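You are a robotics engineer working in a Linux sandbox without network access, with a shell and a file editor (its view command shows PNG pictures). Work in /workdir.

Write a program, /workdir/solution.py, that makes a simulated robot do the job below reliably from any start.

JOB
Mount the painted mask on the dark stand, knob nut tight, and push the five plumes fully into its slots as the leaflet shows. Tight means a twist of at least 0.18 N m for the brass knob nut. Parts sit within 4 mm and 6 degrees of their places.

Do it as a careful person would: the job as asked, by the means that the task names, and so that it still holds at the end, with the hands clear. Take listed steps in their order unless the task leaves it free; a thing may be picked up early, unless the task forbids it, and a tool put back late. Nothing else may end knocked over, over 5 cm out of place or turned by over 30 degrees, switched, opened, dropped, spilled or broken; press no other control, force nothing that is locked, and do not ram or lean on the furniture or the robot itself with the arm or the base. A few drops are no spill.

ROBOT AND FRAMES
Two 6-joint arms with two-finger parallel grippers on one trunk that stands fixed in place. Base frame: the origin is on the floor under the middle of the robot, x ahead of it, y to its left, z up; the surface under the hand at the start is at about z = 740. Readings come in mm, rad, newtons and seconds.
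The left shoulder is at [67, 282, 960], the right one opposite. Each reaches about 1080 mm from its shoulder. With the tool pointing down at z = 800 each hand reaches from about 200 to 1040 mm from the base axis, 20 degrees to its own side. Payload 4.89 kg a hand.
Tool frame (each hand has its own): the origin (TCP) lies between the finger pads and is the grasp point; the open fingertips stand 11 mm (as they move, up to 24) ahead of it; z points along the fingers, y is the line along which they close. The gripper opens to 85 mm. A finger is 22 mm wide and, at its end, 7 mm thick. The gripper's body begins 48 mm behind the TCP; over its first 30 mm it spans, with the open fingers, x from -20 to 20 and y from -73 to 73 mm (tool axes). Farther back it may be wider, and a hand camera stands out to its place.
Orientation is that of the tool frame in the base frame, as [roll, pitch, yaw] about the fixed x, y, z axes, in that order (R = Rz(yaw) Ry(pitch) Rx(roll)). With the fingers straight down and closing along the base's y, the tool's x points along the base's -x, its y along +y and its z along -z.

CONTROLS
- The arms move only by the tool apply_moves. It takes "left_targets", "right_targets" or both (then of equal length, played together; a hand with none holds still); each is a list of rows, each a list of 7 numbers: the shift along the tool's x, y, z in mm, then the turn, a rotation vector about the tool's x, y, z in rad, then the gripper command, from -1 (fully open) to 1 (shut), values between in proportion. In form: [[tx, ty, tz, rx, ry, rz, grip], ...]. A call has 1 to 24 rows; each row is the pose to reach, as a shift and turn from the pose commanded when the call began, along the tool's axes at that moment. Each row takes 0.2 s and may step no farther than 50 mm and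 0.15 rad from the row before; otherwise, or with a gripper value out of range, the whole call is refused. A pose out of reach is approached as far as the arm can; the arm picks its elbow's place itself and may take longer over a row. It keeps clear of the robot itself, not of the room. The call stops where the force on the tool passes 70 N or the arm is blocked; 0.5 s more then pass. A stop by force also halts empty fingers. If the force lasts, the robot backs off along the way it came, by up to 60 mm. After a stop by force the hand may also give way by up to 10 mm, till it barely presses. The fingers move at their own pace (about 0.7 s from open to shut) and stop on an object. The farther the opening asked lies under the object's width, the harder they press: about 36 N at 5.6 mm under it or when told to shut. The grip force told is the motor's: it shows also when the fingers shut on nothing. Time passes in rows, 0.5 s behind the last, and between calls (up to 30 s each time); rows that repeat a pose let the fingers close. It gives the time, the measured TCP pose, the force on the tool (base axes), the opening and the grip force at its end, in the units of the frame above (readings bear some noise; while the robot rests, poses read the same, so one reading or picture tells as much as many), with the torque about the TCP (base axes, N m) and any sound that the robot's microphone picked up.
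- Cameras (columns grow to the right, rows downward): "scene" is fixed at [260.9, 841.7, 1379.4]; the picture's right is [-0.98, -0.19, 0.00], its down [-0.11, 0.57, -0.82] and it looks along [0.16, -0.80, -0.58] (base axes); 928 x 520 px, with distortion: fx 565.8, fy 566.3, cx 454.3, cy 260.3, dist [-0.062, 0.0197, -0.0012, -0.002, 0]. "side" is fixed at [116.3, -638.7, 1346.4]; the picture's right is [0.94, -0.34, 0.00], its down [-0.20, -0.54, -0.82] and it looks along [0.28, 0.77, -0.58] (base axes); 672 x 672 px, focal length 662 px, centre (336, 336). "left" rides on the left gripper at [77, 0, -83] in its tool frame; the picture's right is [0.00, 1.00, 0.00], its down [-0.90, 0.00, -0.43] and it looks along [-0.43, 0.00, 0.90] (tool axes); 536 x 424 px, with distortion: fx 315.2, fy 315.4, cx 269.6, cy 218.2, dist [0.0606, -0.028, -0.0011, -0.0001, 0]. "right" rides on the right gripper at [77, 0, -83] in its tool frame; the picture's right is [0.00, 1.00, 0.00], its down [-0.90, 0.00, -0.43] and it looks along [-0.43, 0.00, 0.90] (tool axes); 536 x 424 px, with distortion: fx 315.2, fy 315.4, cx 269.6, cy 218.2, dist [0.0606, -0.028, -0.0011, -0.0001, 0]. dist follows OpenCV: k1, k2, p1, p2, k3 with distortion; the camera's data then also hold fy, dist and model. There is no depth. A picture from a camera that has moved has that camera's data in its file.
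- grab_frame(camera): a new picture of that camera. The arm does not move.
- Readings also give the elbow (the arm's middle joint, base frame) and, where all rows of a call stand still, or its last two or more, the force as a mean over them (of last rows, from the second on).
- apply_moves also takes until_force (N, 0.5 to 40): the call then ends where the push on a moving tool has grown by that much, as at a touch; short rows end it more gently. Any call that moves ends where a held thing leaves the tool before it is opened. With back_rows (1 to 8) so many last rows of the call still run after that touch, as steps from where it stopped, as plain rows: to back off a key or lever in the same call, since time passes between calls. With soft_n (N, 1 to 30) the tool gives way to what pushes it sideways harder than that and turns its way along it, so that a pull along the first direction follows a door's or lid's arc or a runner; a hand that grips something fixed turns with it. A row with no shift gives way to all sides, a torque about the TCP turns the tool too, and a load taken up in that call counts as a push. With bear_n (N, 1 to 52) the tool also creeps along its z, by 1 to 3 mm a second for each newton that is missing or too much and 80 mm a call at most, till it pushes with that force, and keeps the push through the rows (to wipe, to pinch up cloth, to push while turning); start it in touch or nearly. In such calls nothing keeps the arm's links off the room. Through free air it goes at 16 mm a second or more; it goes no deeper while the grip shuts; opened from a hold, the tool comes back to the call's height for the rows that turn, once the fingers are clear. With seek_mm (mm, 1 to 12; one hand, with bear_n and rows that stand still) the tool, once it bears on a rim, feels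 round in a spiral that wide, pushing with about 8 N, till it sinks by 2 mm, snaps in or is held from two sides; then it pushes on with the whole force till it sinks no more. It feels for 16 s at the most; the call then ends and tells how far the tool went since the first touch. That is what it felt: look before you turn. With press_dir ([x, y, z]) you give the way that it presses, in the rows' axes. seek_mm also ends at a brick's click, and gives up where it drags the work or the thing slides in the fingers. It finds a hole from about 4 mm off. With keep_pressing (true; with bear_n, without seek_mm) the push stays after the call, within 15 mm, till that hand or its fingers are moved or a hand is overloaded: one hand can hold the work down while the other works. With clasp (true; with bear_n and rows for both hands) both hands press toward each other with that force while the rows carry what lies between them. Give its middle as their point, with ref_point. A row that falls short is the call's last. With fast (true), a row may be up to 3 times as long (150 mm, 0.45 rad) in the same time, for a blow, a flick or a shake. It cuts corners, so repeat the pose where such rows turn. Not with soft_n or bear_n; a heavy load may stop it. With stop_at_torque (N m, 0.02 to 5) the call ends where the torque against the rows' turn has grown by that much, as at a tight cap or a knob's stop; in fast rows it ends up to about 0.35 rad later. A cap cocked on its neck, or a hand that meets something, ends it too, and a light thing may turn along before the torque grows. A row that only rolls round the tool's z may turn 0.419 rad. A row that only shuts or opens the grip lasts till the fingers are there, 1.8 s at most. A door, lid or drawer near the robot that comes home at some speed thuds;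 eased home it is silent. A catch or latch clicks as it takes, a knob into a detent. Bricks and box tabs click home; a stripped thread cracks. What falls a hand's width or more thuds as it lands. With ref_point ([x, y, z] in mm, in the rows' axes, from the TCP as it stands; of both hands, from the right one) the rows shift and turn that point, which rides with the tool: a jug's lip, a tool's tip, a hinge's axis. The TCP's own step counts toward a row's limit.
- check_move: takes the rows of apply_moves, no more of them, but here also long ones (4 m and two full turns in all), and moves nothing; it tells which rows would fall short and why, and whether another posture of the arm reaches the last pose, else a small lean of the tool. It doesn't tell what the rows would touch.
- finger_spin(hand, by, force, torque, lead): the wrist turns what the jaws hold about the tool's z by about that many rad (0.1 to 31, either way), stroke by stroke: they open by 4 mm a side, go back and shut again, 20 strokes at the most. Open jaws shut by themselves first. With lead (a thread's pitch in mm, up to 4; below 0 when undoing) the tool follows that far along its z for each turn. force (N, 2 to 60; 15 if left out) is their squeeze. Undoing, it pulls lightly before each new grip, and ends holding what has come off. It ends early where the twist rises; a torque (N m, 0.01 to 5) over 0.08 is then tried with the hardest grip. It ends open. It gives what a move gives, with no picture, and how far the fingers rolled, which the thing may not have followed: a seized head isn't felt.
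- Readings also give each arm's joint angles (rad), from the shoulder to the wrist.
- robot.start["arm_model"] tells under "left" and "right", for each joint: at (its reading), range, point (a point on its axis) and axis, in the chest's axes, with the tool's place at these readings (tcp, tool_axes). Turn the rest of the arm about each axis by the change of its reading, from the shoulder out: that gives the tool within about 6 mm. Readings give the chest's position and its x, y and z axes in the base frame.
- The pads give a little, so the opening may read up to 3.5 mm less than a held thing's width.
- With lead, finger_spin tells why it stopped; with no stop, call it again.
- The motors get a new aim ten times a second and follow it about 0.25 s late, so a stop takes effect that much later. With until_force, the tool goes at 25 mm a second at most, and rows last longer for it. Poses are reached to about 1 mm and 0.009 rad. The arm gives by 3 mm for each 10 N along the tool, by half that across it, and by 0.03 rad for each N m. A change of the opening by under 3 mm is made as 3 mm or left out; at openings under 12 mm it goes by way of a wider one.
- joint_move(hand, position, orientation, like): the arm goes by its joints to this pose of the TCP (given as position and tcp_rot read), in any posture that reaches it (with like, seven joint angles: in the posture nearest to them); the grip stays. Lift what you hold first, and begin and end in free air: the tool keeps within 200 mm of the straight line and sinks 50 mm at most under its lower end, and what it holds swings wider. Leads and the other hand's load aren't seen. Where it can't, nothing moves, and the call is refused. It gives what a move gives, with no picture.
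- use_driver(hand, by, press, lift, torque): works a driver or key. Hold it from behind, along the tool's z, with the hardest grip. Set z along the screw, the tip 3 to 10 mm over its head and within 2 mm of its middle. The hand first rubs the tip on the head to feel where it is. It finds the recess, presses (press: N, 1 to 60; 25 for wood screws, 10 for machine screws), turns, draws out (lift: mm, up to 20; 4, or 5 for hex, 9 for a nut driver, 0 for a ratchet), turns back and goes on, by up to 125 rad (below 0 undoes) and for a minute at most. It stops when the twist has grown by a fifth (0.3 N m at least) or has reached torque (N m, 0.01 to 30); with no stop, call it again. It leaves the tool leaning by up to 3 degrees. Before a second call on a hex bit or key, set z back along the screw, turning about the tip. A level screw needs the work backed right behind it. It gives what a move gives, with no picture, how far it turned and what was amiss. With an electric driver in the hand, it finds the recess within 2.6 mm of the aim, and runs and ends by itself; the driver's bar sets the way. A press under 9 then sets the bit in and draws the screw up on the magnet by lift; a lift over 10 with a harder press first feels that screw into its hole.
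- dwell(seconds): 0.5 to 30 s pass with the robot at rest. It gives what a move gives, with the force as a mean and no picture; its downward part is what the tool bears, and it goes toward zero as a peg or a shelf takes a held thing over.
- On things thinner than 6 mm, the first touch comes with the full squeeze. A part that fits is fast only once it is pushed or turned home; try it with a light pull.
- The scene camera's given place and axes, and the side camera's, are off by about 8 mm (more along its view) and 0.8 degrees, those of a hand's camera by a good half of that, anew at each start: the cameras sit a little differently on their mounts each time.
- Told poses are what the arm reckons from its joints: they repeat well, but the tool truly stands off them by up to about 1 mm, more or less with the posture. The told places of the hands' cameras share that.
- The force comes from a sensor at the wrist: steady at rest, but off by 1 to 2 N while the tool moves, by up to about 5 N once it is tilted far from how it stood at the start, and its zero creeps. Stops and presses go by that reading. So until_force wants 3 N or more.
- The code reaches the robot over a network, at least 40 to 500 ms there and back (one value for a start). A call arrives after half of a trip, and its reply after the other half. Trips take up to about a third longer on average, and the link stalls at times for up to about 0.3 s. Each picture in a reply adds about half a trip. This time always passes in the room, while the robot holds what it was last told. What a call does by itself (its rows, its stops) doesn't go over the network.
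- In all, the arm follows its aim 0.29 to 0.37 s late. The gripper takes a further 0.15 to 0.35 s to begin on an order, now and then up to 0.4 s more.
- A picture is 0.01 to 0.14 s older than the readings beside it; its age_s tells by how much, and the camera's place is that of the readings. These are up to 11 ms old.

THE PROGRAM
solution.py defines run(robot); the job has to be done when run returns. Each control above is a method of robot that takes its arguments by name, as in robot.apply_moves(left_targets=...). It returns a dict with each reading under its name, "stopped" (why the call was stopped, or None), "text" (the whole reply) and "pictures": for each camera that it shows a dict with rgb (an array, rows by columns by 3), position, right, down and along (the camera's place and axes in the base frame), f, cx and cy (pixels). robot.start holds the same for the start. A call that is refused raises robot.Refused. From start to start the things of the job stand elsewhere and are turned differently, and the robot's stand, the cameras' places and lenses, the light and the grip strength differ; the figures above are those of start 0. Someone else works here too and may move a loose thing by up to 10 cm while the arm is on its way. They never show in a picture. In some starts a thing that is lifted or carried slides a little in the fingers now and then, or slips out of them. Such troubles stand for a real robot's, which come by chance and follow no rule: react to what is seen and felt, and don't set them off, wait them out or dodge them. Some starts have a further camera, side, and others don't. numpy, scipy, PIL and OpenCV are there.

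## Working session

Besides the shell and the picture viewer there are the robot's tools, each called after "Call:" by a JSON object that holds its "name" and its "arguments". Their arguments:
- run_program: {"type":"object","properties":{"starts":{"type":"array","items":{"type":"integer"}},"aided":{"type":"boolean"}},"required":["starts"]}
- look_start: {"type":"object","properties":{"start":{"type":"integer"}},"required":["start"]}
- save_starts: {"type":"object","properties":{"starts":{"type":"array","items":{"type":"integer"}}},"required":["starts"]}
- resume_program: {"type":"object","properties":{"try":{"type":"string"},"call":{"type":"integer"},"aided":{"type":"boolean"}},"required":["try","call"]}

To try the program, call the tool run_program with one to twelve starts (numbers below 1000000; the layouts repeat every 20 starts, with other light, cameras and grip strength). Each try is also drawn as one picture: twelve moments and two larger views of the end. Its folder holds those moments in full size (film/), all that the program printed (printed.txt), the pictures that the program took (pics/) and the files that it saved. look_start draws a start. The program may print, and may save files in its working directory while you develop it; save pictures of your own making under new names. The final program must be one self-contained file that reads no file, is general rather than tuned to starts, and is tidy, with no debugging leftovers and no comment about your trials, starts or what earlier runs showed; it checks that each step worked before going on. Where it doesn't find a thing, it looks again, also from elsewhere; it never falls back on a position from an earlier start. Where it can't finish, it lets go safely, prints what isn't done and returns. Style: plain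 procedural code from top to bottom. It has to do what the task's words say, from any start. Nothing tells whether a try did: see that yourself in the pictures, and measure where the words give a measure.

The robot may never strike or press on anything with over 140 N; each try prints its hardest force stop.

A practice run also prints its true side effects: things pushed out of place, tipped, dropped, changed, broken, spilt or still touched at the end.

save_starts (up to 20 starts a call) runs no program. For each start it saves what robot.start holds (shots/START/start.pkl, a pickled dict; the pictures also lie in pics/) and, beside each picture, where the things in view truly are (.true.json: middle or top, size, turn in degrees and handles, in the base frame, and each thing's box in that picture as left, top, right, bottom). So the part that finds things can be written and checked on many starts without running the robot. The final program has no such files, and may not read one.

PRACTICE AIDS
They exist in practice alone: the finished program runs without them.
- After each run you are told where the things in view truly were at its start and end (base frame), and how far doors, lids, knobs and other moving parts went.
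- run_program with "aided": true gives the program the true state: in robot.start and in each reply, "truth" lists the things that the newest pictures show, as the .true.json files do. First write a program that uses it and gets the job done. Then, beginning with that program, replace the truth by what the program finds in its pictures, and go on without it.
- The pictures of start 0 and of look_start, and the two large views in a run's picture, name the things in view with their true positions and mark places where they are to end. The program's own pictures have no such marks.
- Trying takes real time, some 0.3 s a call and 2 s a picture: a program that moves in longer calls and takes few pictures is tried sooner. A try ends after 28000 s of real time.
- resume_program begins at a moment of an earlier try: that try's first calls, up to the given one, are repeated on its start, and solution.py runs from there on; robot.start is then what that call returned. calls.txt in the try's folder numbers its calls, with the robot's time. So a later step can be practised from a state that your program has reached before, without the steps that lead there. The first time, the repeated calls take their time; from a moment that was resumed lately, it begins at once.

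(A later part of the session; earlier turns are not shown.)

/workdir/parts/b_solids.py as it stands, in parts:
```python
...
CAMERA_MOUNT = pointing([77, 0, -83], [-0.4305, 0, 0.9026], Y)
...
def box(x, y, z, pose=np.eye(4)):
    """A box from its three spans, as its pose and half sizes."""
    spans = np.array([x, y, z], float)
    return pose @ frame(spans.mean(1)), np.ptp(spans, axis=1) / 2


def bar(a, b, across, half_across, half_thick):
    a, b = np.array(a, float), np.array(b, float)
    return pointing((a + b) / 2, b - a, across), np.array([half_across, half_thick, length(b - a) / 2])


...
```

View /workdir/dev/v.png

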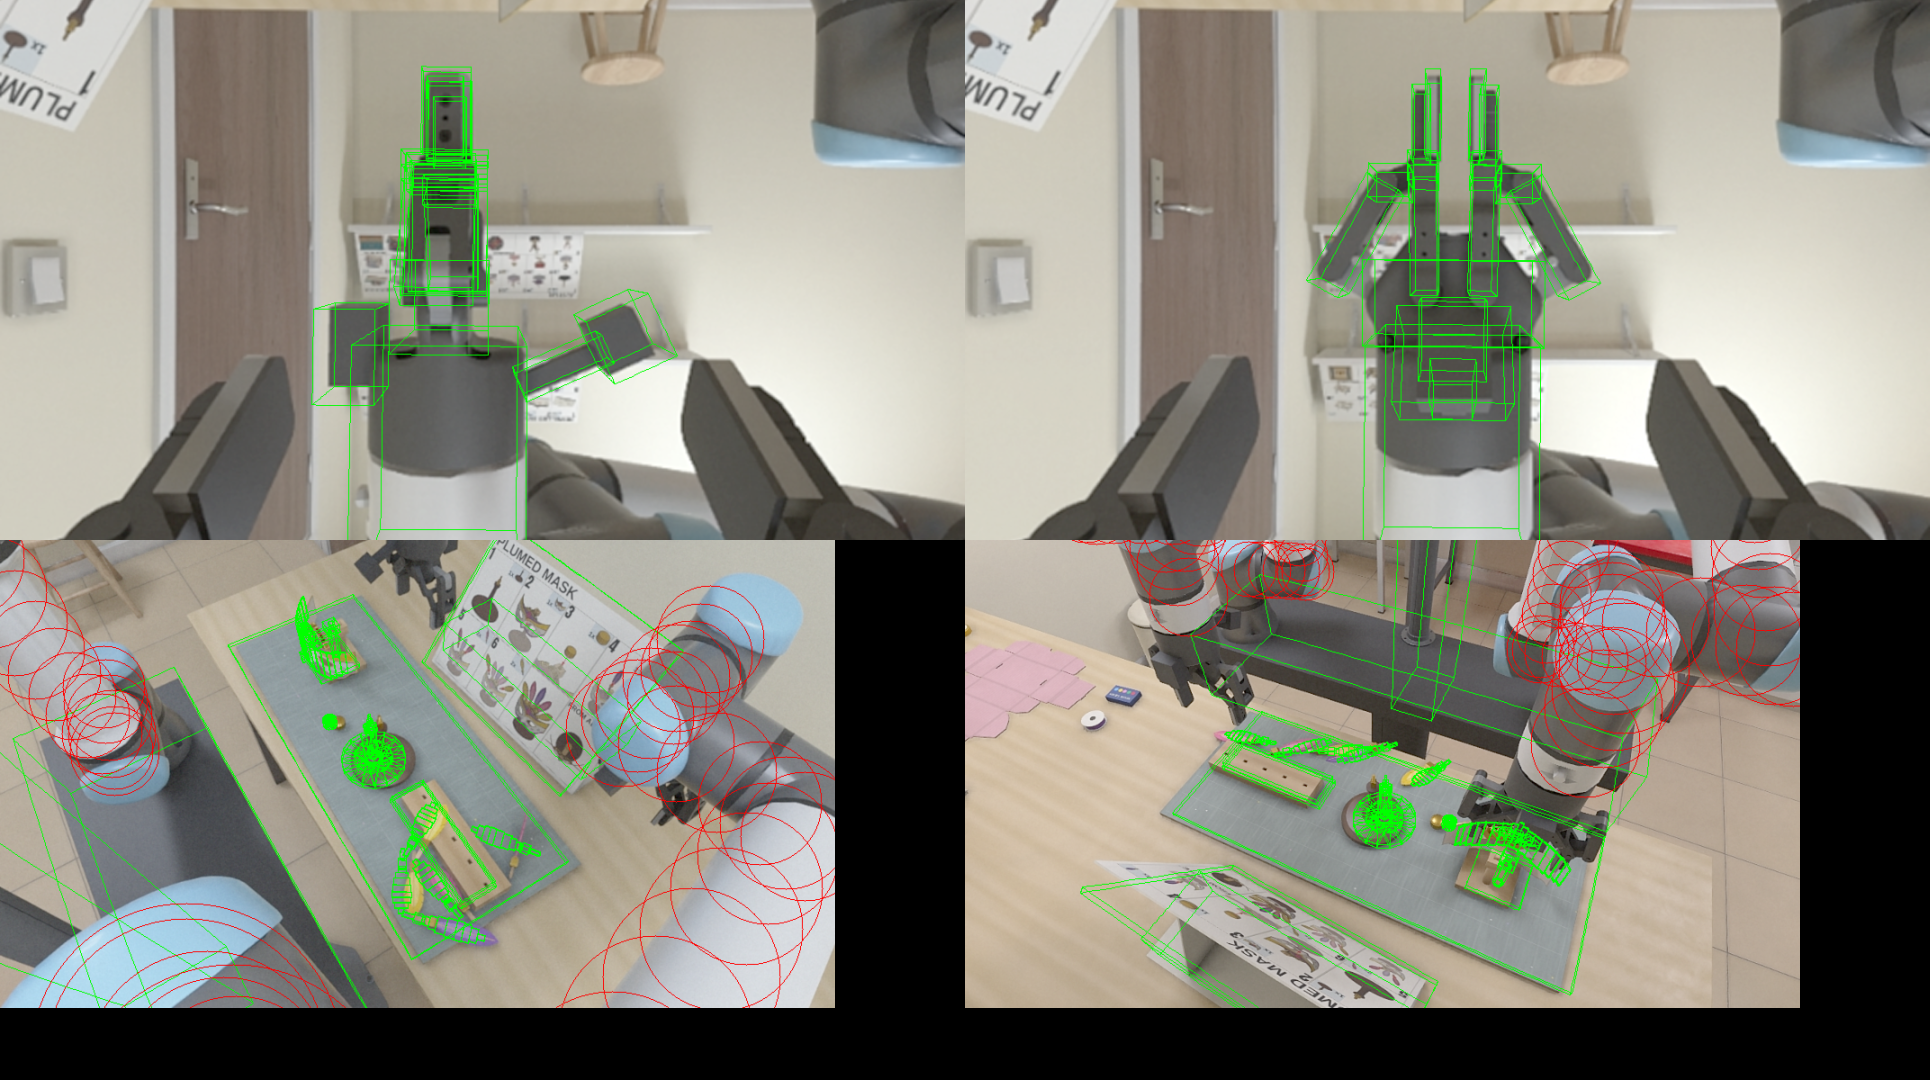

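```bash
cd /workdir && ls -la . parts dev runs && cat parts/a_frames.py
```

```text
.:
total 64
drwxr-xr-x  8 agent agent  4096 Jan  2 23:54 .
drwxr-xr-x 22 root  root   4096 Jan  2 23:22 ..
drwxr-xr-x  2 agent agent  4096 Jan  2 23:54 dev
drwxr-xr-x  2 agent agent  4096 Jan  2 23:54 parts
drwxr-xr-x  2 agent agent  4096 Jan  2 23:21 pics
drwxr-xr-x 12 agent agent  4096 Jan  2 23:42 runs
drwxr-xr-x 22 agent agent  4096 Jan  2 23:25 shots
-rw-r--r--  1 agent agent 27894 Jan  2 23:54 solution.py
drwxr-xr-x  3 agent agent  4096 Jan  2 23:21 start0

dev:
total 16824
drwxr-xr-x 2 agent agent    4096 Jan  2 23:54 .
drwxr-xr-x 8 agent agent    4096 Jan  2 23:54 ..
-rw-r--r-- 1 agent agent     887 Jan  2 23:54 aid.py
-rw-r--r-- 1 agent agent    2850 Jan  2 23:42 base0.py
-rw-r--r-- 1 agent agent     332 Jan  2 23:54 build.py
-rw-r--r-- 1 agent agent    3327 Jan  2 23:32 cal0.py
-rw-r--r-- 1 agent agent     550 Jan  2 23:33 cal_s0.pkl
-rw-r--r-- 1 agent agent    1941 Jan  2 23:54 collect.py
-rw-r--r-- 1 agent agent     301 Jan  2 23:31 crop.py
-rw-r--r-- 1 agent agent    1917 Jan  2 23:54 hook.py
-rw-r--r-- 1 agent agent     621 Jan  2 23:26 ls_truth.py
-rw-r--r-- 1 agent agent 2774437 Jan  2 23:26 m0.png
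-rw-r--r-- 1 agent agent 2808365 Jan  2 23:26 m12.png
-rw-r--r-- 1 agent agent 2752800 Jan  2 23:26 m16.png
-rw-r--r-- 1 agent agent 2445454 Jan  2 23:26 m4.png
-rw-r--r-- 1 agent agent 2698703 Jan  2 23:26 m8.png
-rw-r--r-- 1 agent agent     937 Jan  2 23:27 mont.py
-rw-r--r-- 1 agent agent    1618 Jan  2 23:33 t1.py
-rw-r--r-- 1 agent agent    1547 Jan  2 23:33 t2.py
-rw-r--r-- 1 agent agent    2445 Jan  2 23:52 t3.py
-rw-r--r-- 1 agent agent    1332 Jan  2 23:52 t4.py
-rw-r--r-- 1 agent agent    1852 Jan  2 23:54 t5.py
-rw-r--r-- 1 agent agent 2413826 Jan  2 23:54 v.png
-rw-r--r-- 1 agent agent 1248501 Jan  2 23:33 v1.png

parts:
total 36
drwxr-xr-x 2 agent agent  4096 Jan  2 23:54 .
drwxr-xr-x 8 agent agent  4096 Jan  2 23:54 ..
-rw-r--r-- 1 agent agent  2893 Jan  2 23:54 a_frames.py
-rw-r--r-- 1 agent agent  7429 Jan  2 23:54 b_solids.py
-rw-r--r-- 1 agent agent 12824 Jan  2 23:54 c_motion.py

runs:
total 48
drwxr-xr-x 12 agent agent 4096 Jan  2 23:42 .
drwxr-xr-x  8 agent agent 4096 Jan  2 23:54 ..
drwxr-xr-x  4 agent agent 4096 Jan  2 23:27 002_start0
drwxr-xr-x  4 agent agent 4096 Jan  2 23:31 003_start0
drwxr-xr-x  4 agent agent 4096 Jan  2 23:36 004_start0
drwxr-xr-x  4 agent agent 4096 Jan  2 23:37 005_start0
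drwxr-xr-x  4 agent agent 4096 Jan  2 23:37 005_start10
drwxr-xr-x  4 agent agent 4096 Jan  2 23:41 005_start12
drwxr-xr-x  4 agent agent 4096 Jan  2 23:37 005_start13
drwxr-xr-x  4 agent agent 4096 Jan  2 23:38 005_start20
drwxr-xr-x  4 agent agent 4096 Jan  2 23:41 005_start4
drwxr-xr-x  4 agent agent 4096 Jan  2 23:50 006_start12
"""Mount the painted mask on its stand, tighten the knob nut and push in the five plumes.

Lengths are in mm and poses are 4 x 4 matrices. The file reads from top to bottom: frames,
shapes, arm motion, vision, handling, and last the steps of the leaflet.
"""
import itertools

import cv2
import numpy as np
from scipy.spatial.distance import cdist
from scipy.spatial.transform import Rotation

TABLE_Z = 740.0
BOARD_Z = TABLE_Z + 9
HANDS = ("left", "right")
OTHER = {"left": "right", "right": "left"}
X, Y, Z = np.eye(3)

state = {}   # the robot, its last readings, and what each hand was told and holds
things = {}  # name -> pose in the base frame, of all that has been found


class Trouble(Exception):
    """A step did not go as planned."""


# ---------------------------------------------------------------- frames

def length(v):
    return np.linalg.norm(v, axis=-1)


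def unit(v):
    return np.asarray(v, float) / (length(v)[..., None] + 1e-12)


def rows_of(*columns):
    """Stacks numbers or arrays as the last axis."""
    return np.stack(np.broadcast_arrays(*columns), -1).astype(float)


def grid(*values):
    """All combinations of the values, as one flat array for each."""
    return [a.ravel().astype(float) for a in np.meshgrid(*values, indexing="ij")]


def frame(position, axes=np.eye(3)):
    position = np.asarray(position, float)
    pose = np.zeros(np.broadcast_shapes(position.shape[:-1], axes.shape[:-2]) + (4, 4))
    pose[..., :3, :3], pose[..., :3, 3], pose[..., 3, 3] = axes, position, 1
    return pose


def shift(x, y, z):
    return frame(rows_of(x, y, z))


def nudge(six):
    """The pose for a shift and a rotation vector."""
    six = np.asarray(six, float)
    return frame(six[..., :3], Rotation.from_rotvec(six[..., 3:]).as_matrix())


def as_six(pose):
    return np.concatenate([spot(pose), Rotation.from_matrix(pose[..., :3, :3]).as_rotvec()], -1)


def turn(axis, degrees):
    return frame([0, 0, 0], Rotation.from_rotvec(np.radians(degrees)[..., None] * axis).as_matrix())


def pointing(position, z, x):
    """The pose with this z axis, and its x axis as near to x as can be."""
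    z = unit(z)
    y = unit(np.cross(z, x))
    return frame(position, rows_of(np.cross(y, z), y, z))


def spot(pose):
    return pose[..., :3, 3]


def inverse(pose):
    return np.linalg.inv(pose)


def rotate(pose, vectors):
    return vectors @ np.swapaxes(pose[..., :3, :3], -1, -2)


def apply(pose, points):
    return rotate(pose, points) + pose[..., None, :3, 3]


def angle_between(a, b):
    """The turn from one pose to another, in degrees."""
    trace = (a[..., :3, :3] * b[..., :3, :3]).sum((-1, -2))
    return np.degrees(np.arccos(np.clip((trace - 1) / 2, -1, 1)))


def tilt(pose):
    return np.degrees(np.arccos(np.clip(pose[..., 2, 2], -1, 1)))


def heading(pose):
    return np.degrees(np.arctan2(pose[..., 1, 0], pose[..., 0, 0]))
```

```bash
cd /workdir && cat parts/b_solids.py parts/c_motion.py
```

```text
# ---------------------------------------------------------------- solid shapes
# Stand, rest, holder and nut have their origin in the middle of their foot, the board in the
# middle of its top and the leaflet in the middle of its lower edge. The mask has it under its
# hub and faces -x. A plume has it where the tang leaves the ferrule, with z toward its tip and
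# x across its vane.

PLUME_LENGTH = {"purple": 120.0, "pink": 108.0, "yellow": 94.0}
TANG = 20.0
FERRULE = 18.0
SLOTS = ((0, "purple"), (22, "pink"), (-22, "pink"), (44, "yellow"), (-44, "yellow"))
STAND_SEAT = 112.0
STUD_TOP = 144.0
REST_SEAT = 80.5
HUB_WIDTH = 26.0
HUB_HEIGHT = 20.0
NUT_WIDTH = 28.0
NUT_HEIGHT = 19.0
LEAFLET_LEAN = 36.0
CAMERA_MOUNT = pointing([77, 0, -83], [-0.4305, 0, 0.9026], Y)


def kind_of(name):
    return name.split()[0]


def slot_frame(angle):
    """Where a plume that is home sits in the mask."""
    return shift(-47, 0, -21.3) @ turn(X, angle) @ shift(0, 0, 52)


def shell_point(y, z, depth=0.0):
    """A point in the middle of the mask's curved shell, or so far behind it."""
    x = 40.5 - 107 * np.sqrt(1 - (y / 110.8) ** 2)
    return rows_of(x, y, z) - depth * shell_normal(y)


def shell_normal(y):
    return unit(rows_of(-np.sqrt(1 - (y / 110.8) ** 2), y * 107 / 110.8 ** 2, 0))


def shell_top(y):
    return np.interp(abs(y), [0, 5, 10, 15, 20, 30, 45, 60, 70, 80, 90, 94.5],
                     [34, 29, 25, 22.3, 20.5, 18.8, 18.5, 19.8, 21.5, 24.3, 28.7, 31])


def shell_bottom(y):
    return np.interp(abs(y), [0, 15, 30, 50, 60, 70, 80, 87, 94.5],
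                     [-48, -49, -56, -60, -58.5, -53.5, -44, -34, -29])


def vane_outline(colour):
    """Heights along a plume, and the half width of its vane there."""
    share = np.array([0, 0.08, 0.2, 0.36, 0.52, 0.64, 0.76, 0.88, 1])
    half = np.array([5.6, 9.1, 12.4, 15.2, 16.5, 16.2, 13.9, 9.0, 0])
    return FERRULE + share * (PLUME_LENGTH[colour] - FERRULE), half


def box(x, y, z, pose=np.eye(4)):
    """A box from its three spans, as its pose and half sizes."""
    spans = np.array([x, y, z], float)
    return pose @ frame(spans.mean(1)), np.ptp(spans, axis=1) / 2


def bar(a, b, across, half_across, half_thick):
    a, b = np.array(a, float), np.array(b, float)
    return pointing((a + b) / 2, b - a, across), np.array([half_across, half_thick, length(b - a) / 2])


def drum(radius, z, count=4):
    """Boxes that together fill an upright cylinder."""
    a, b = radius * np.cos(np.pi / 2 / count), radius * np.sin(np.pi / 2 / count)
    return [box((-a, a), (-b, b), z, turn(Z, 180 * k / count)) for k in range(count)]


def placed(pose, boxes):
    return [(pose @ own, half) for own, half in boxes]


def plume_boxes(colour):
    z, half = vane_outline(colour)
    half = (half[:-1] + half[1:]) / 2
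    return [box((-3.8, 3.8), (-2, 2), (-TANG, 0)), box((-7, 7), (-6, 6), (0, 14)),
            box((-6, 6), (-3, 3), (14, FERRULE))] + [
        box((-w, w), (-1, 1), (low, high)) for low, high, w in zip(z, z[1:], half)]


def mask_boxes():
    boxes = [box((-13, 13), (-13, 13), (0, HUB_HEIGHT)), box((-64, -13), (-10.5, 10.5), (0, 6.5)),
             box((-77, -66), (-5, 5), (-48, -25)), box((-54.5, -52), (-28, 28), (0, 20))]
    boxes += [box((-5.2, 5.2), (-7, 7), (-22, 0), slot_frame(angle)) for angle, _ in SLOTS]
    ends = np.array([4, 14, 28, 42, 56, 68, 78, 87, 94.5])
    ends = np.concatenate([-ends[::-1], ends])
    for a, b in zip(ends, ends[1:]):
        top, bottom = shell_top((a + b) / 2), shell_bottom((a + b) / 2)
        middle = (top + bottom) / 2
        boxes.append(bar(shell_point(a, middle), shell_point(b, middle), Z, top - middle - 1, 1.2))
    return boxes


SOLID = {
    "board": [box((-160, 160), (-400, 400), (-9, 0))],
    "leaflet": [box((0, 8), (-212, 212), (0, 330), turn(Y, LEAFLET_LEAN)),
                box((60, 195), (-212, 212), (0, 80))],
    "holder": [box((-35, 35), (-118, 118), (0, 13)), box((-33, 33), (-114, 114), (13, 26))],
    "rest": [box((-62, 30), (-50, 50), (0, 12)), box((-5, 5), (-5, 5), (REST_SEAT, 103))]
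    + drum(10, (12, REST_SEAT), 3),
    "stand": drum(62, (0, 13), 8) + drum(38, (13, 19)) + drum(10, (19, 104), 3)
    + drum(13, (104, STAND_SEAT), 3) + drum(3, (128, STUD_TOP), 2)
    + [box((-5, 5), (-5, 5), (STAND_SEAT, 128))],
    "nut": drum(14, (0, 16), 6) + drum(11.5, (16, NUT_HEIGHT)),
    "mask": mask_boxes(),
    **{colour: plume_boxes(colour) for colour in PLUME_LENGTH},
}
TABLE = box((180, 1400), (-2000, 1000), (TABLE_Z - 60, TABLE_Z))
TRUNK = [box((-150, 175), (-560, 560), (600, 810)), box((-190, 10), (-60, 60), (600, 2000))]


def fingertip(opening):
    """How far the fingertips stand ahead of the TCP."""
    return np.sqrt(57.5 ** 2 - (opening / 2 - 5.7) ** 2) - 33.05


def finger_boxes(opening):
    tip, inner = fingertip(opening), opening / 2
    boxes = []
    for side in (1, -1):
        boxes += [box((-11, 11), (side * inner, side * (inner + 7)), (tip - 37.5, tip)),
                  box((-8, 8), (side * (inner + 5), side * (inner + 13)), (tip - 40, tip - 6))]
    return boxes


def body_boxes(opening):
    """The gripper behind its fingers, with the hand camera."""
    tip, inner = fingertip(opening), opening / 2
    boxes = [box((-20, 20), (-40, 40), (-100, -62)), box((-36, 36), (-36, 36), (-205, -97)),
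             box((-57, -30), (-18, 18), (-126, -84)), bar((35, 0, -120), (75, 0, -102), Y, 8, 7),
             box((-18, 18), (-15, 15), (-29, 1), CAMERA_MOUNT)]
    for side in (1, -1):
        knuckle, elbow = (0, side * (inner + 7.5), tip - 44.5), (0, side * (inner + 25.5), tip - 51)
        boxes += [box((-19, 19), (side * (inner + 1), side * (inner + 14)), (tip - 51, tip - 38)),
                  box((-14, 14), (side * (inner + 14), side * (inner + 32)), (tip - 58, tip - 43)),
                  bar(knuckle, (0, side * 13.2, -77.5), X, 19, 6),
                  bar(elbow, (0, side * (58 + opening / 14), -72 - opening / 4), X, 14, 8)]
    return boxes


def balls_in(boxes, corners=True):
    """Spheres (x, y, z, radius) that fill the boxes."""
    balls = []
    for pose, half in boxes:
        radius = half.min()
        counts = np.ceil(2 * (half - radius) / max(1.4 * radius, 6)).astype(int) + 1
        inside = grid(*[np.linspace(-h, h, n) for h, n in zip(half - radius, counts)])
        balls.append(rows_of(*apply(pose, rows_of(*inside)).T, radius))
        if corners:
            balls.append(rows_of(*apply(pose, rows_of(*grid(*zip(-half, half)))).T, 0))
    return np.concatenate(balls)


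def box_distance(points, half):
    outside = np.abs(points) - half
    return length(np.maximum(outside, 0)) + np.minimum(outside.max(-1), 0)


def gap(poses, balls, boxes, far=40.0):
    """For each pose, the least distance from the spheres that ride on it to the boxes."""
    least = np.full(len(poses), far)
    middle = (balls[:, :3].min(0, keepdims=True) + balls[:, :3].max(0)) / 2
    reach = (length(balls[:, :3] - middle) + balls[:, 3]).max()
    for pose, half in boxes:
        local = inverse(pose) @ poses
        near = (box_distance(apply(local, middle)[:, 0], half) - reach < least) & (least > -12)
        if near.any():
            distance = box_distance(apply(local[near], balls[:, :3]), half) - balls[:, 3]
            least[near] = np.minimum(least[near], distance.min(1))
    return least


BALLS = {kind: balls_in(SOLID[kind]) for kind in ("mask", "nut", *PLUME_LENGTH)}


# ---------------------------------------------------------------- the arms

UPPER_ARM, FOREARM, ARM_OFFSET, WRIST_LINK, TOOL_LINK = 425.0, 392.0, 134.0, 100.0, 242.0
REAL_JOINTS = [0, 1, 3, 4, 5, 6]
SIDE = {"left": 1, "right": -1}
TOOL_DOWN = turn(Y, 180)


def reading(hand, what):
    return np.array(state["reply"][f"{hand}_{what}"], float)


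def tool_pose(hand):
    axes = Rotation.from_euler("xyz", reading(hand, "tcp_rot")).as_matrix()
    return frame(reading(hand, "position"), axes)


def joints_now(hand):
    return reading(hand, "joint angles")[REAL_JOINTS]


def opening_now(hand):
    return float(np.clip(reading(hand, "width"), 0, 86))


def arm_layout(hand, joints):
    """For rows of joint angles: the tool's poses, and the links as (from, to, radius)."""
    side, base = SIDE[hand], state["base"][hand]
    pan, lift, bend, pitch, swing, roll = joints.T[:, :, None]
    out = np.cos(pan) * X - side * np.sin(pan) * Y
    inward = -side * np.cross(Z, out)
    elbow = base + UPPER_ARM * (np.sin(lift) * out + np.cos(lift) * Z)
    wrist = elbow + FOREARM * (np.sin(lift + bend) * out + np.cos(lift + bend) * Z)
    dip = lift + bend - pitch
    link = np.cos(dip) * out - np.sin(dip) * Z
    along = np.cos(swing) * inward - np.sin(swing) * (np.sin(dip) * out + np.cos(dip) * Z)
    across = side * np.sin(roll) * np.cross(along, link) - np.cos(roll) * link
    corner = wrist + ARM_OFFSET * inward
    head = corner + WRIST_LINK * link
    links = [(base + 0 * out, base + 138 * inward, 68), (base + 138 * inward, elbow + 138 * inward, 58),
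             (elbow + 138 * inward, elbow, 64), (elbow, wrist, 48), (wrist - 15 * inward, corner, 46),
             (corner - 20 * link, head, 46), (head - 20 * along, head + 60 * along, 46)]
    return pointing(head + TOOL_LINK * along, along, across), links


def link_balls(links):
    """Middles (pose, ball, 3) and radii of spheres along the links."""
    middles, radii = [], []
    for a, b, radius in links:
        for share in np.linspace(0, 1, int(length(b - a).max() / 45) + 2):
            middles.append(a + share * (b - a))
            radii.append(radius)
    return np.stack(middles, 1), np.array(radii, float)


def solve_joints(hand, poses):
    """Joint angles for tool poses, elbow up, and how far (rad) they stay from any limit."""
    side, along, across = SIDE[hand], poses[:, :3, 2], poses[:, :3, 0]
    head = spot(poses) - TOOL_LINK * along - state["base"][hand]
    radius = np.maximum(length(head[:, :2]), ARM_OFFSET)
    bearing = np.arctan2(head[:, 1], head[:, 0]) + side * np.arcsin(ARM_OFFSET / radius)
    out = rows_of(np.cos(bearing), np.sin(bearing), 0)
    swing = np.arccos(np.clip(-side * (along * np.cross(Z, out)).sum(1), -1, 1))
    dip = np.arctan2(-(along * out).sum(1), -along[:, 2])
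    link = np.cos(dip)[:, None] * out - np.sin(dip)[:, None] * Z
    ahead, up = ((head - WRIST_LINK * link) * out).sum(1), (head - WRIST_LINK * link)[:, 2]
    cosine = (ahead ** 2 + up ** 2 - UPPER_ARM ** 2 - FOREARM ** 2) / (2 * UPPER_ARM * FOREARM)
    bend = np.arccos(np.clip(cosine, -1, 1))
    lift = np.arctan2(ahead, up) - np.arctan2(FOREARM * np.sin(bend), UPPER_ARM + FOREARM * np.cos(bend))
    roll = np.arctan2(side * (across * np.cross(along, link)).sum(1), -(across * link).sum(1))
    joints = rows_of(-side * bearing, lift, bend, lift + bend - dip, swing, roll)
    low, high = state["range"][hand].T
    spare = np.minimum(joints - low, high - joints).min(1)
    return joints, np.min([spare, swing - 0.3, 2.75 - swing, bend - 0.35, (radius - 190) / 200], 0)


def hand_boxes(hand):
    opening = opening_now(hand)
    return placed(tool_pose(hand), finger_boxes(opening) + body_boxes(opening))


def thing_boxes(names):
    return [one for name in names for one in placed(things[name], SOLID[kind_of(name)])]


def clearance(hand, joints, opening=None, load=None, ignore=()):
    """Room (mm) left round fingers and load; the bulkier parts must leave more than that."""
    opening = opening_now(hand) if opening is None else opening
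    load = load or state["held"][hand]
    other = OTHER[hand]
    poses, links = arm_layout(hand, joints)
    middles, radii = link_balls(links[2:])
    names = [name for name in things if name not in ignore and not (load and name == load[0])]
    boxes = TRUNK + thing_boxes(names) + ([] if "table" in ignore else [TABLE])
    room = np.full(len(joints), 40.0)
    body = balls_in(body_boxes(opening), corners=False)
    bulk = np.array([[0, 0, 0, 45], [0, 0, -70, 70], [0, 0, -130, 50], [82, 0, -96, 28]], float)
    bulk_middles = apply(poses, bulk[:, :3])
    if other not in ignore:
        boxes += hand_boxes(other)
        theirs, their_radii = link_balls(arm_layout(other, joints_now(other)[None])[1])
        ours = np.concatenate([middles, bulk_middles], 1)
        apart = (cdist(ours.reshape(-1, 3), theirs[0]) - their_radii).min(1).reshape(len(joints), -1)
        room = np.minimum(room, (apart - np.r_[radii, bulk[:, 3]]).min(1) - 20)
    upper, upper_radii = link_balls(links[:4])
    folded = length(bulk_middles[:, :, None] - upper[:, None]) - upper_radii - bulk[:, 3:]
    room = np.minimum(room, folded.min((1, 2)))
    for pose, half in boxes:
        if cdist(middles.reshape(-1, 3), spot(pose)[None]).min() < length(half) + 120:
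            room = np.minimum(room, (box_distance(apply(inverse(pose), middles), half) - radii).min(1) - 12)
    room = np.minimum(room, gap(poses, body, boxes, 46.0) - 6)
    room = np.minimum(room, gap(poses, balls_in(finger_boxes(opening)), boxes))
    if load:
        room = np.minimum(room, gap(poses @ load[1], BALLS[kind_of(load[0])], boxes))
    return room


def note(reply):
    """Takes in new readings; what the hands hold rides along with them."""
    state["reply"] = reply
    for hand in HANDS:
        if state["held"][hand]:
            name, in_hand = state["held"][hand]
            things[name] = tool_pose(hand) @ in_hand


def play(hand, poses, **options):
    """Moves through the poses, one a row. Tells whether the move was stopped on its way."""
    grip = float(np.clip(1 - state["opening"][hand] / 42.5, -1, 1))
    while len(poses):
        rows = as_six(inverse(state["aim"][hand]) @ poses[:24])
        rows = rows[np.cumsum(length(rows[:, 3:]) > 1.5) == 0]
        targets = [row + [grip] for row in rows.tolist()]
        note(state["robot"].apply_moves(**{f"{hand}_targets": targets}, **options))
        stopped = state["reply"]["stopped"]
        state["aim"][hand] = tool_pose(hand) if stopped or "bear_n" in options else poses[len(rows) - 1]
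        if state["held"][hand] and "left the tool" in (stopped or ""):
            raise Trouble(f"the {lose(hand)} slipped out of the fingers")
        if stopped:
            return True
        poses = poses[len(rows):]
    return False


def lose(hand):
    """Forgets where the thing is that the hand held, and gives its name."""
    name = state["held"][hand][0]
    state["held"][hand] = None
    state["last seen"][name] = spot(things.pop(name))
    return name


def set_opening(hand, opening):
    if opening != state["opening"][hand]:
        state["opening"][hand] = opening
        play(hand, state["aim"][hand][None])


def straight(start, goal, step, step_degrees):
    """Poses from one to another, the first left out."""
    count = max(length(spot(goal) - spot(start)) / step, angle_between(start, goal) / step_degrees)
    shares = np.linspace(0, 1, int(count) + 2)[1:, None]
    return start @ nudge(shares * as_six(inverse(start) @ goal))


def slide(hand, goal, force=8.0, step=20.0):
    """Goes slowly and straight. Tells whether it met that much force on the way."""
    return play(hand, straight(state["aim"][hand], goal, step, 5), until_force=force)


def swing_path(hand, start, goal):
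    """Close poses along a straight line, turned as the joints would turn them; None if too far."""
    ends = solve_joints(hand, np.array([start, goal]))[0]
    count = max(length(spot(goal) - spot(start)) / 12, np.abs(ends[1] - ends[0]).sum() / 0.06)
    shares = np.linspace(0, 1, int(count) + 2)[:, None]
    poses = arm_layout(hand, ends[0] + shares * (ends[1] - ends[0]))[0]
    poses[:, :3, 3] = spot(start) + shares * (spot(goal) - spot(start))
    joints, spare = solve_joints(hand, poses)
    if spare.min() < min(0.02, spare[0] - 0.01) or np.abs(np.diff(joints, axis=0)).max() > 0.2:
        return None
    return poses


def plan_route(hand, goal, margin):
    """Legs of a free way to the goal, or None."""
    start = state["aim"][hand]
    at_ends = clearance(hand, solve_joints(hand, np.array([start, goal]))[0])
    random = state["random"]
    for attempt in range(150):
        high = BOARD_Z + 190 + 30 * (attempt % 8)
        stops = [shift(0, 0, max(high - pose[2, 3], 0)) @ pose for pose in (start, goal)]
        if attempt == 0 and length(spot(goal)[:2] - spot(start)[:2]) < 40:
            stops = []
        elif attempt >= 9:
            stops = [frame(random.normal(0, 20 + attempt, 3) * [1, 1, 0.4]) @ pose
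                     @ shift(0, 0, -random.uniform(0, 60)) for pose in stops]
            if attempt % 3 == 0:
                stops.insert(1, frame(spot(stops[0] + stops[1]) / 2) @ TOOL_DOWN)
        stops = [start] + [pose for pose in stops if length(spot(pose - [start, goal])).min() > 15] + [goal]
        legs = [swing_path(hand, a, b) for a, b in zip(stops, stops[1:])]
        if any(leg is None for leg in legs):
            continue
        poses = np.concatenate(legs)
        steps = np.arange(len(poses))
        needed = np.minimum(margin, np.minimum(at_ends[0] + steps, at_ends[1] + steps[::-1]) - 2)
        joints = solve_joints(hand, poses)[0]
        if all((clearance(hand, joints[part]) >= needed[part]).all() for part in (np.s_[::7], np.s_[:])):
            return legs
    return None


def thin_out(poses, step):
    """Keeps as few of the close poses as the length of a row allows, with a soft start and end."""
    kept = [0]
    for k in range(2, len(poses)):
        share = 0.55 if len(kept) == 1 or k > len(poses) - 3 else 1
        last = poses[kept[-1]]
        if length(spot(poses[k] - last)) > share * step or angle_between(last, poses[k]) > share * 7.5:
            kept.append(k - 1)
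    return poses[kept[1:] + [-1]]


def travel(hand, goal, margin=14.0):
    """Goes to a pose through free air, sending the other arm aside if it is in the way."""
    legs = plan_route(hand, goal, margin)
    if legs is None and not state["held"][OTHER[hand]] and not is_parked(OTHER[hand]):
        follow(OTHER[hand], plan_route(OTHER[hand], parking(OTHER[hand]), margin) or [])
        legs = plan_route(hand, goal, margin)
    if legs is None:
        raise Trouble(f"the {hand} arm finds no free way")
    follow(hand, legs)


def follow(hand, legs):
    for leg in legs:
        if play(hand, thin_out(leg, 37 if state["held"][hand] else 49)):
            raise Trouble(f"the {hand} arm was stopped on its way")
        drift = as_six(inverse(state["aim"][hand]) @ tool_pose(hand))
        if length(drift[:3]) > 6 or length(drift[3:]) > 0.06:
            state["aim"][hand] = tool_pose(hand)
            raise Trouble(f"the {hand} arm fell short of its aim")
        state["aim"][hand] = state["aim"][hand] @ nudge(0.2 * drift)


def parking(hand):
    return shift(430, 470 * SIDE[hand], BOARD_Z + 330) @ TOOL_DOWN


def is_parked(hand):
    return length(spot(tool_pose(hand) - parking(hand))) < 10


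def park(hand):
    if not is_parked(hand):
        travel(hand, parking(hand))


def joint_effort(hand, joints):
    return np.abs(joints - joints_now(hand)).max(-1)


def easiest(hand, goals, cost, margin, **scene):
    """The index of the cheapest goal in reach with so much room round it, or None."""
    joints, spare = solve_joints(hand, goals)
    order = np.argsort(cost + 0.25 * joint_effort(hand, joints))
    order = order[spare[order] > 0.08]
    for batch in np.array_split(order, len(order) // 24 + 1) if len(order) else []:
        free = clearance(hand, joints[batch], **scene) >= margin
        if free.any():
            return batch[free.argmax()]
    return None


def wake_up(robot):
    things.clear()
    state.clear()
    model, chest = robot.start["arm_model"], np.array(robot.start["chest position"])
    state.update({
        "robot": robot, "reply": robot.start, "random": np.random.default_rng(0), "last seen": {},
        "base": {hand: chest + model[hand]["point"][0] for hand in HANDS},
        "range": {hand: np.array(model[hand]["range"])[REAL_JOINTS] for hand in HANDS},
        "held": dict.fromkeys(HANDS), "opening": dict.fromkeys(HANDS, 85),
        "camera": {hand: {"mount": CAMERA_MOUNT, "told": [], "gain": np.ones(3)} for hand in HANDS},
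    })
    state["aim"] = {hand: tool_pose(hand) for hand in HANDS}
```

```bash
cd /workdir && cat dev/build.py dev/hook.py dev/aid.py dev/collect.py dev/mont.py dev/crop.py
```

```text
import sys,glob
# usage: build.py [extra dev files...]; no extras -> the final program
src=''.join(open(f).read() for f in sorted(glob.glob('/workdir/parts/*.py')))
for f in sys.argv[1:]: src+='\n'+open('/workdir/dev/'+f+'.py').read()
open('/workdir/solution.py','w').write(src.rstrip('\n')+'\n'); compile(src,'solution.py','exec')

# ======== practice logging (not part of the final program)
import builtins as _b, pickle as _pk, time as _t, traceback as _tb
_LOG=[]
def log(*a):
    a=[np.round(x,2).tolist() if isinstance(x,(np.ndarray,float)) else x for x in a]
    with open('out.txt','a') as f: _b.print('%6.1f c%d'%(state.get('reply',{}).get('time',0),_Spy.calls),*a,file=f)
def pz(T): return '(%.1f %.1f %.1f h%.1f t%.1f)'%(*spot(T),heading(T),tilt(T)) if T is not None else None
class _Spy:
    calls=0; name=''; truth=None
    def __init__(s,r): s.r=r; s.start=r.start; s.Refused=r.Refused
    def __getattr__(s,n):
        def f(**k):
            r=getattr(s.r,n)(**k); _Spy.calls+=1
            if n=='grab_frame':
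                c=k['camera']; p=dict(r['pictures'][c]); p.update(cam=c,name=_Spy.name,truth=r.get('truth'),call=_Spy.calls,things=dict(things),held=dict(state['held']),camera=_pk.loads(_pk.dumps(state['camera'])),read={a:b for a,b in state['reply'].items() if a not in('pictures','text','arm_model','truth')}); _LOG.append(p); _Spy.truth=r.get('truth')
            elif n!='check_move':
                ex=[l for l in r['text'].split('\n') if not l.startswith(('left_','right_','chest','time','left joints','right joints','stopped','stops so'))]
                h=k.get('hand') or ('left' if 'left_targets' in k else 'right')
                if r['stopped'] or ex: log('   *',n,h,{a:b for a,b in k.items() if 'targets' not in a},r[h+'_position'],r[h+'_wrist_force'],r[h+'_width'],(r['stopped'] or '').replace('the force on the tool changed by as much as was asked','touch').split('; the commanded')[0],ex or '')
            return r
        return f
_run=run
def run(robot):
    t0=_t.time()
    try: _run(_Spy(robot))
    except Exception:
        log(_tb.format_exc()); raise
    finally:
        log('END real %.0f cpu %.0f pictures %d'%(_t.time()-t0,_t.process_time(),len(_LOG))); _pk.dump(_LOG,open('log.pkl','wb'))
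def from_truth(T):
    out={}; cnt={}
    for t in T:
        c=np.array(t['centre']); n=t['name']; R=turn(Z,t['yaw']+90); f=t['foot_top_z'][0]
        if 'board' in n: out['board']=shift(c[0],c[1],749)@R
        elif 'leaflet' in n and 'plume' in n: out['leaflet']=shift(c[0],c[1],740)@R@shift(-96.5,0,0)
        elif 'holder' in n: out['holder']=shift(c[0],c[1],f)@R
        elif 'rest' in n: out['rest']=shift(c[0],c[1],f)@R@shift(16,0,0)
        elif 'dark' in n: out['stand']=shift(c[0],c[1],f)@R
        elif 'nut' in n: out['nut']=frame(c)@R@shift(0,0,-9.5)
        elif 'festival' in n: out['mask']=frame(c)@R@turn(Y,-float(t['tilt']))@shift(31.3,0,12.3)
        elif n.endswith('plume'):
            k=n.split()[0]; cnt[k]=cnt.get(k,0)+1
            out[f'{k} plume {cnt[k]}']=frame(c)@turn(Z,t['yaw'])@turn(X,float(t['tilt']))@shift(0,0,-(PLUME_LENGTH[k]-20)/2)
    return out
def eye_poses(target,az,el,dist):
    az,el,dist,roll=grid(az,el,dist,[0,45,-45,90,-90,180])
    d=rows_of(np.sin(np.radians(el))*np.cos(np.radians(az)),np.sin(np.radians(el))*np.sin(np.radians(az)),-np.cos(np.radians(el)))
    a=np.radians(az+roll+90)
    return pointing(target-d*dist[:,None],d,rows_of(np.cos(a),np.sin(a),0))@inverse(CAMERA_MOUNT),d,dist,el
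def shot(h,name):
    _Spy.name=name; state['robot'].grab_frame(camera=h)
def run(robot):
    wake_up(robot); things.update(from_truth(robot.start['truth']))
    bx=things['board'][0,3]
    for h,ys in (('left',(150,420)),('right',(-300,-60))):
        for k,(x,y,el) in enumerate(((bx+70,ys[0],0),(bx-130,ys[0],22),(bx-130,ys[1],22),(bx+70,ys[1],0))):
            travel(h,pointing([x,y,1190],[np.sin(np.radians(el)),0,-np.cos(np.radians(el))],Y)@inverse(CAMERA_MOUNT)); shot(h,'survey')
            things.update({k:v for k,v in from_truth(_Spy.truth).items() if 'plume' not in k})
            if k==(0 if h=='left' else 3):
                for w in (50,18): set_opening(h,w); shot(h,'cal')
                set_opening(h,85)
    park('right')
    for name in ['stand','mask','nut']+[n for n in things if 'plume' in n]:
        h='right' if 'plume' in name else 'left'
        if h=='right': park('left')
        loc={'stand':[0,0,125],'mask':[-30,0,15],'nut':[0,0,10]}.get(name,[0,0,45]); tg=apply(things[name],np.array([loc],float))[0]; D=[]
        for k in range(3 if name in('stand','mask') else 2):
            G,d,dist,el=eye_poses(tg,range(0,360,30),[10,22,35],[150,180,210,250,290,330])
            cost=dist/100+abs(el-22)/40+(dist<(200 if h=='right' else 0))*5
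            for o in D: cost+=10*(d@o>np.cos(np.radians(30)))
            i=easiest(h,G,cost,20)
            try: travel(h,G[i])
            except Trouble as e: log('TROUBLE',e); continue
            D.append(d[i]); shot(h,name); log(name,dist[i],el[i],as_six(inverse(G[i])@tool_pose(h))*[1,1,1,57,57,57])
import sys,cv2,numpy as np,pickle
def mont(ims,out,cols=2,sc=1.8,labels=None):
    ims=[cv2.resize(i,None,fx=sc,fy=sc,interpolation=cv2.INTER_CUBIC if sc>1 else cv2.INTER_AREA) for i in ims]
    H=max(i.shape[0] for i in ims); W=max(i.shape[1] for i in ims)
    rows=(len(ims)+cols-1)//cols
    c=np.zeros((rows*H,cols*W,3),np.uint8)
    for k,i in enumerate(ims):
        if i.ndim==2: i=cv2.cvtColor(i,cv2.COLOR_GRAY2BGR)
        y,x=k//cols*H,k%cols*W
        c[y:y+i.shape[0],x:x+i.shape[1]]=i
        if labels: cv2.putText(c,str(labels[k]),(x+5,y+18),0,0.55,(0,0,255),1,cv2.LINE_AA)
    cv2.imwrite(out,c)
if __name__=='__main__':
    L=pickle.load(open(sys.argv[1]+'/log.pkl','rb'))
    idx=eval(sys.argv[2])
    if isinstance(idx,str): idx=[i for i,p in enumerate(L) if p['name'].startswith(idx)]
    mont([L[i]['rgb'][:,:,::-1] for i in idx],'dev/v.png',int(sys.argv[3]),float(sys.argv[4]),[f"{i} {L[i]['name']}" for i in idx])
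import sys,pickle; sys.path.insert(0,'dev')
from mont import *
L=pickle.load(open(sys.argv[1]+'/log.pkl','rb'))
idx=eval(sys.argv[2]); x0,y0,x1,y1=eval(sys.argv[3])
mont([L[i]['rgb'][y0:y1,x0:x1,::-1] for i in idx],'dev/v.png',int(sys.argv[4]),float(sys.argv[5]),[f"{i} {L[i]['name']}" for i in idx])
```

```bash
cd /workdir && python3 - <<'E'
s=open('parts/b_solids.py').read()
s=s.replace("""    boxes = [box((-20, 20), (-40, 40), (-100, -62)), box((-36, 36), (-36, 36), (-205, -97)),
             box((-57, -30), (-18, 18), (-126, -84)), bar((35, 0, -120), (75, 0, -102), Y, 8, 7),
             box((-18, 18), (-15, 15), (-29, 1), CAMERA_MOUNT)]""","""    boxes = [box((-20, 20), (-25, 25), (-62, -48)), box((-20, 20), (-40, 40), (-100, -62)),
             box((-36, 36), (-36, 36), (-205, -97)), box((-57, -30), (-18, 18), (-126, -84)),
             bar((35, 0, -120), (75, 0, -102), Y, 8, 7), box((-18, 18), (-15, 15), (-29, 1), CAMERA_MOUNT)]""")
open('parts/b_solids.py','w').write(s)
E
python3 dev/build.py aid collect hook && df -h /workdir | tail -1 && du -sh runs shots
```

```text
/dev/vda        252G  1.7G   80G   3% /
214M	runs
117M	shots
```

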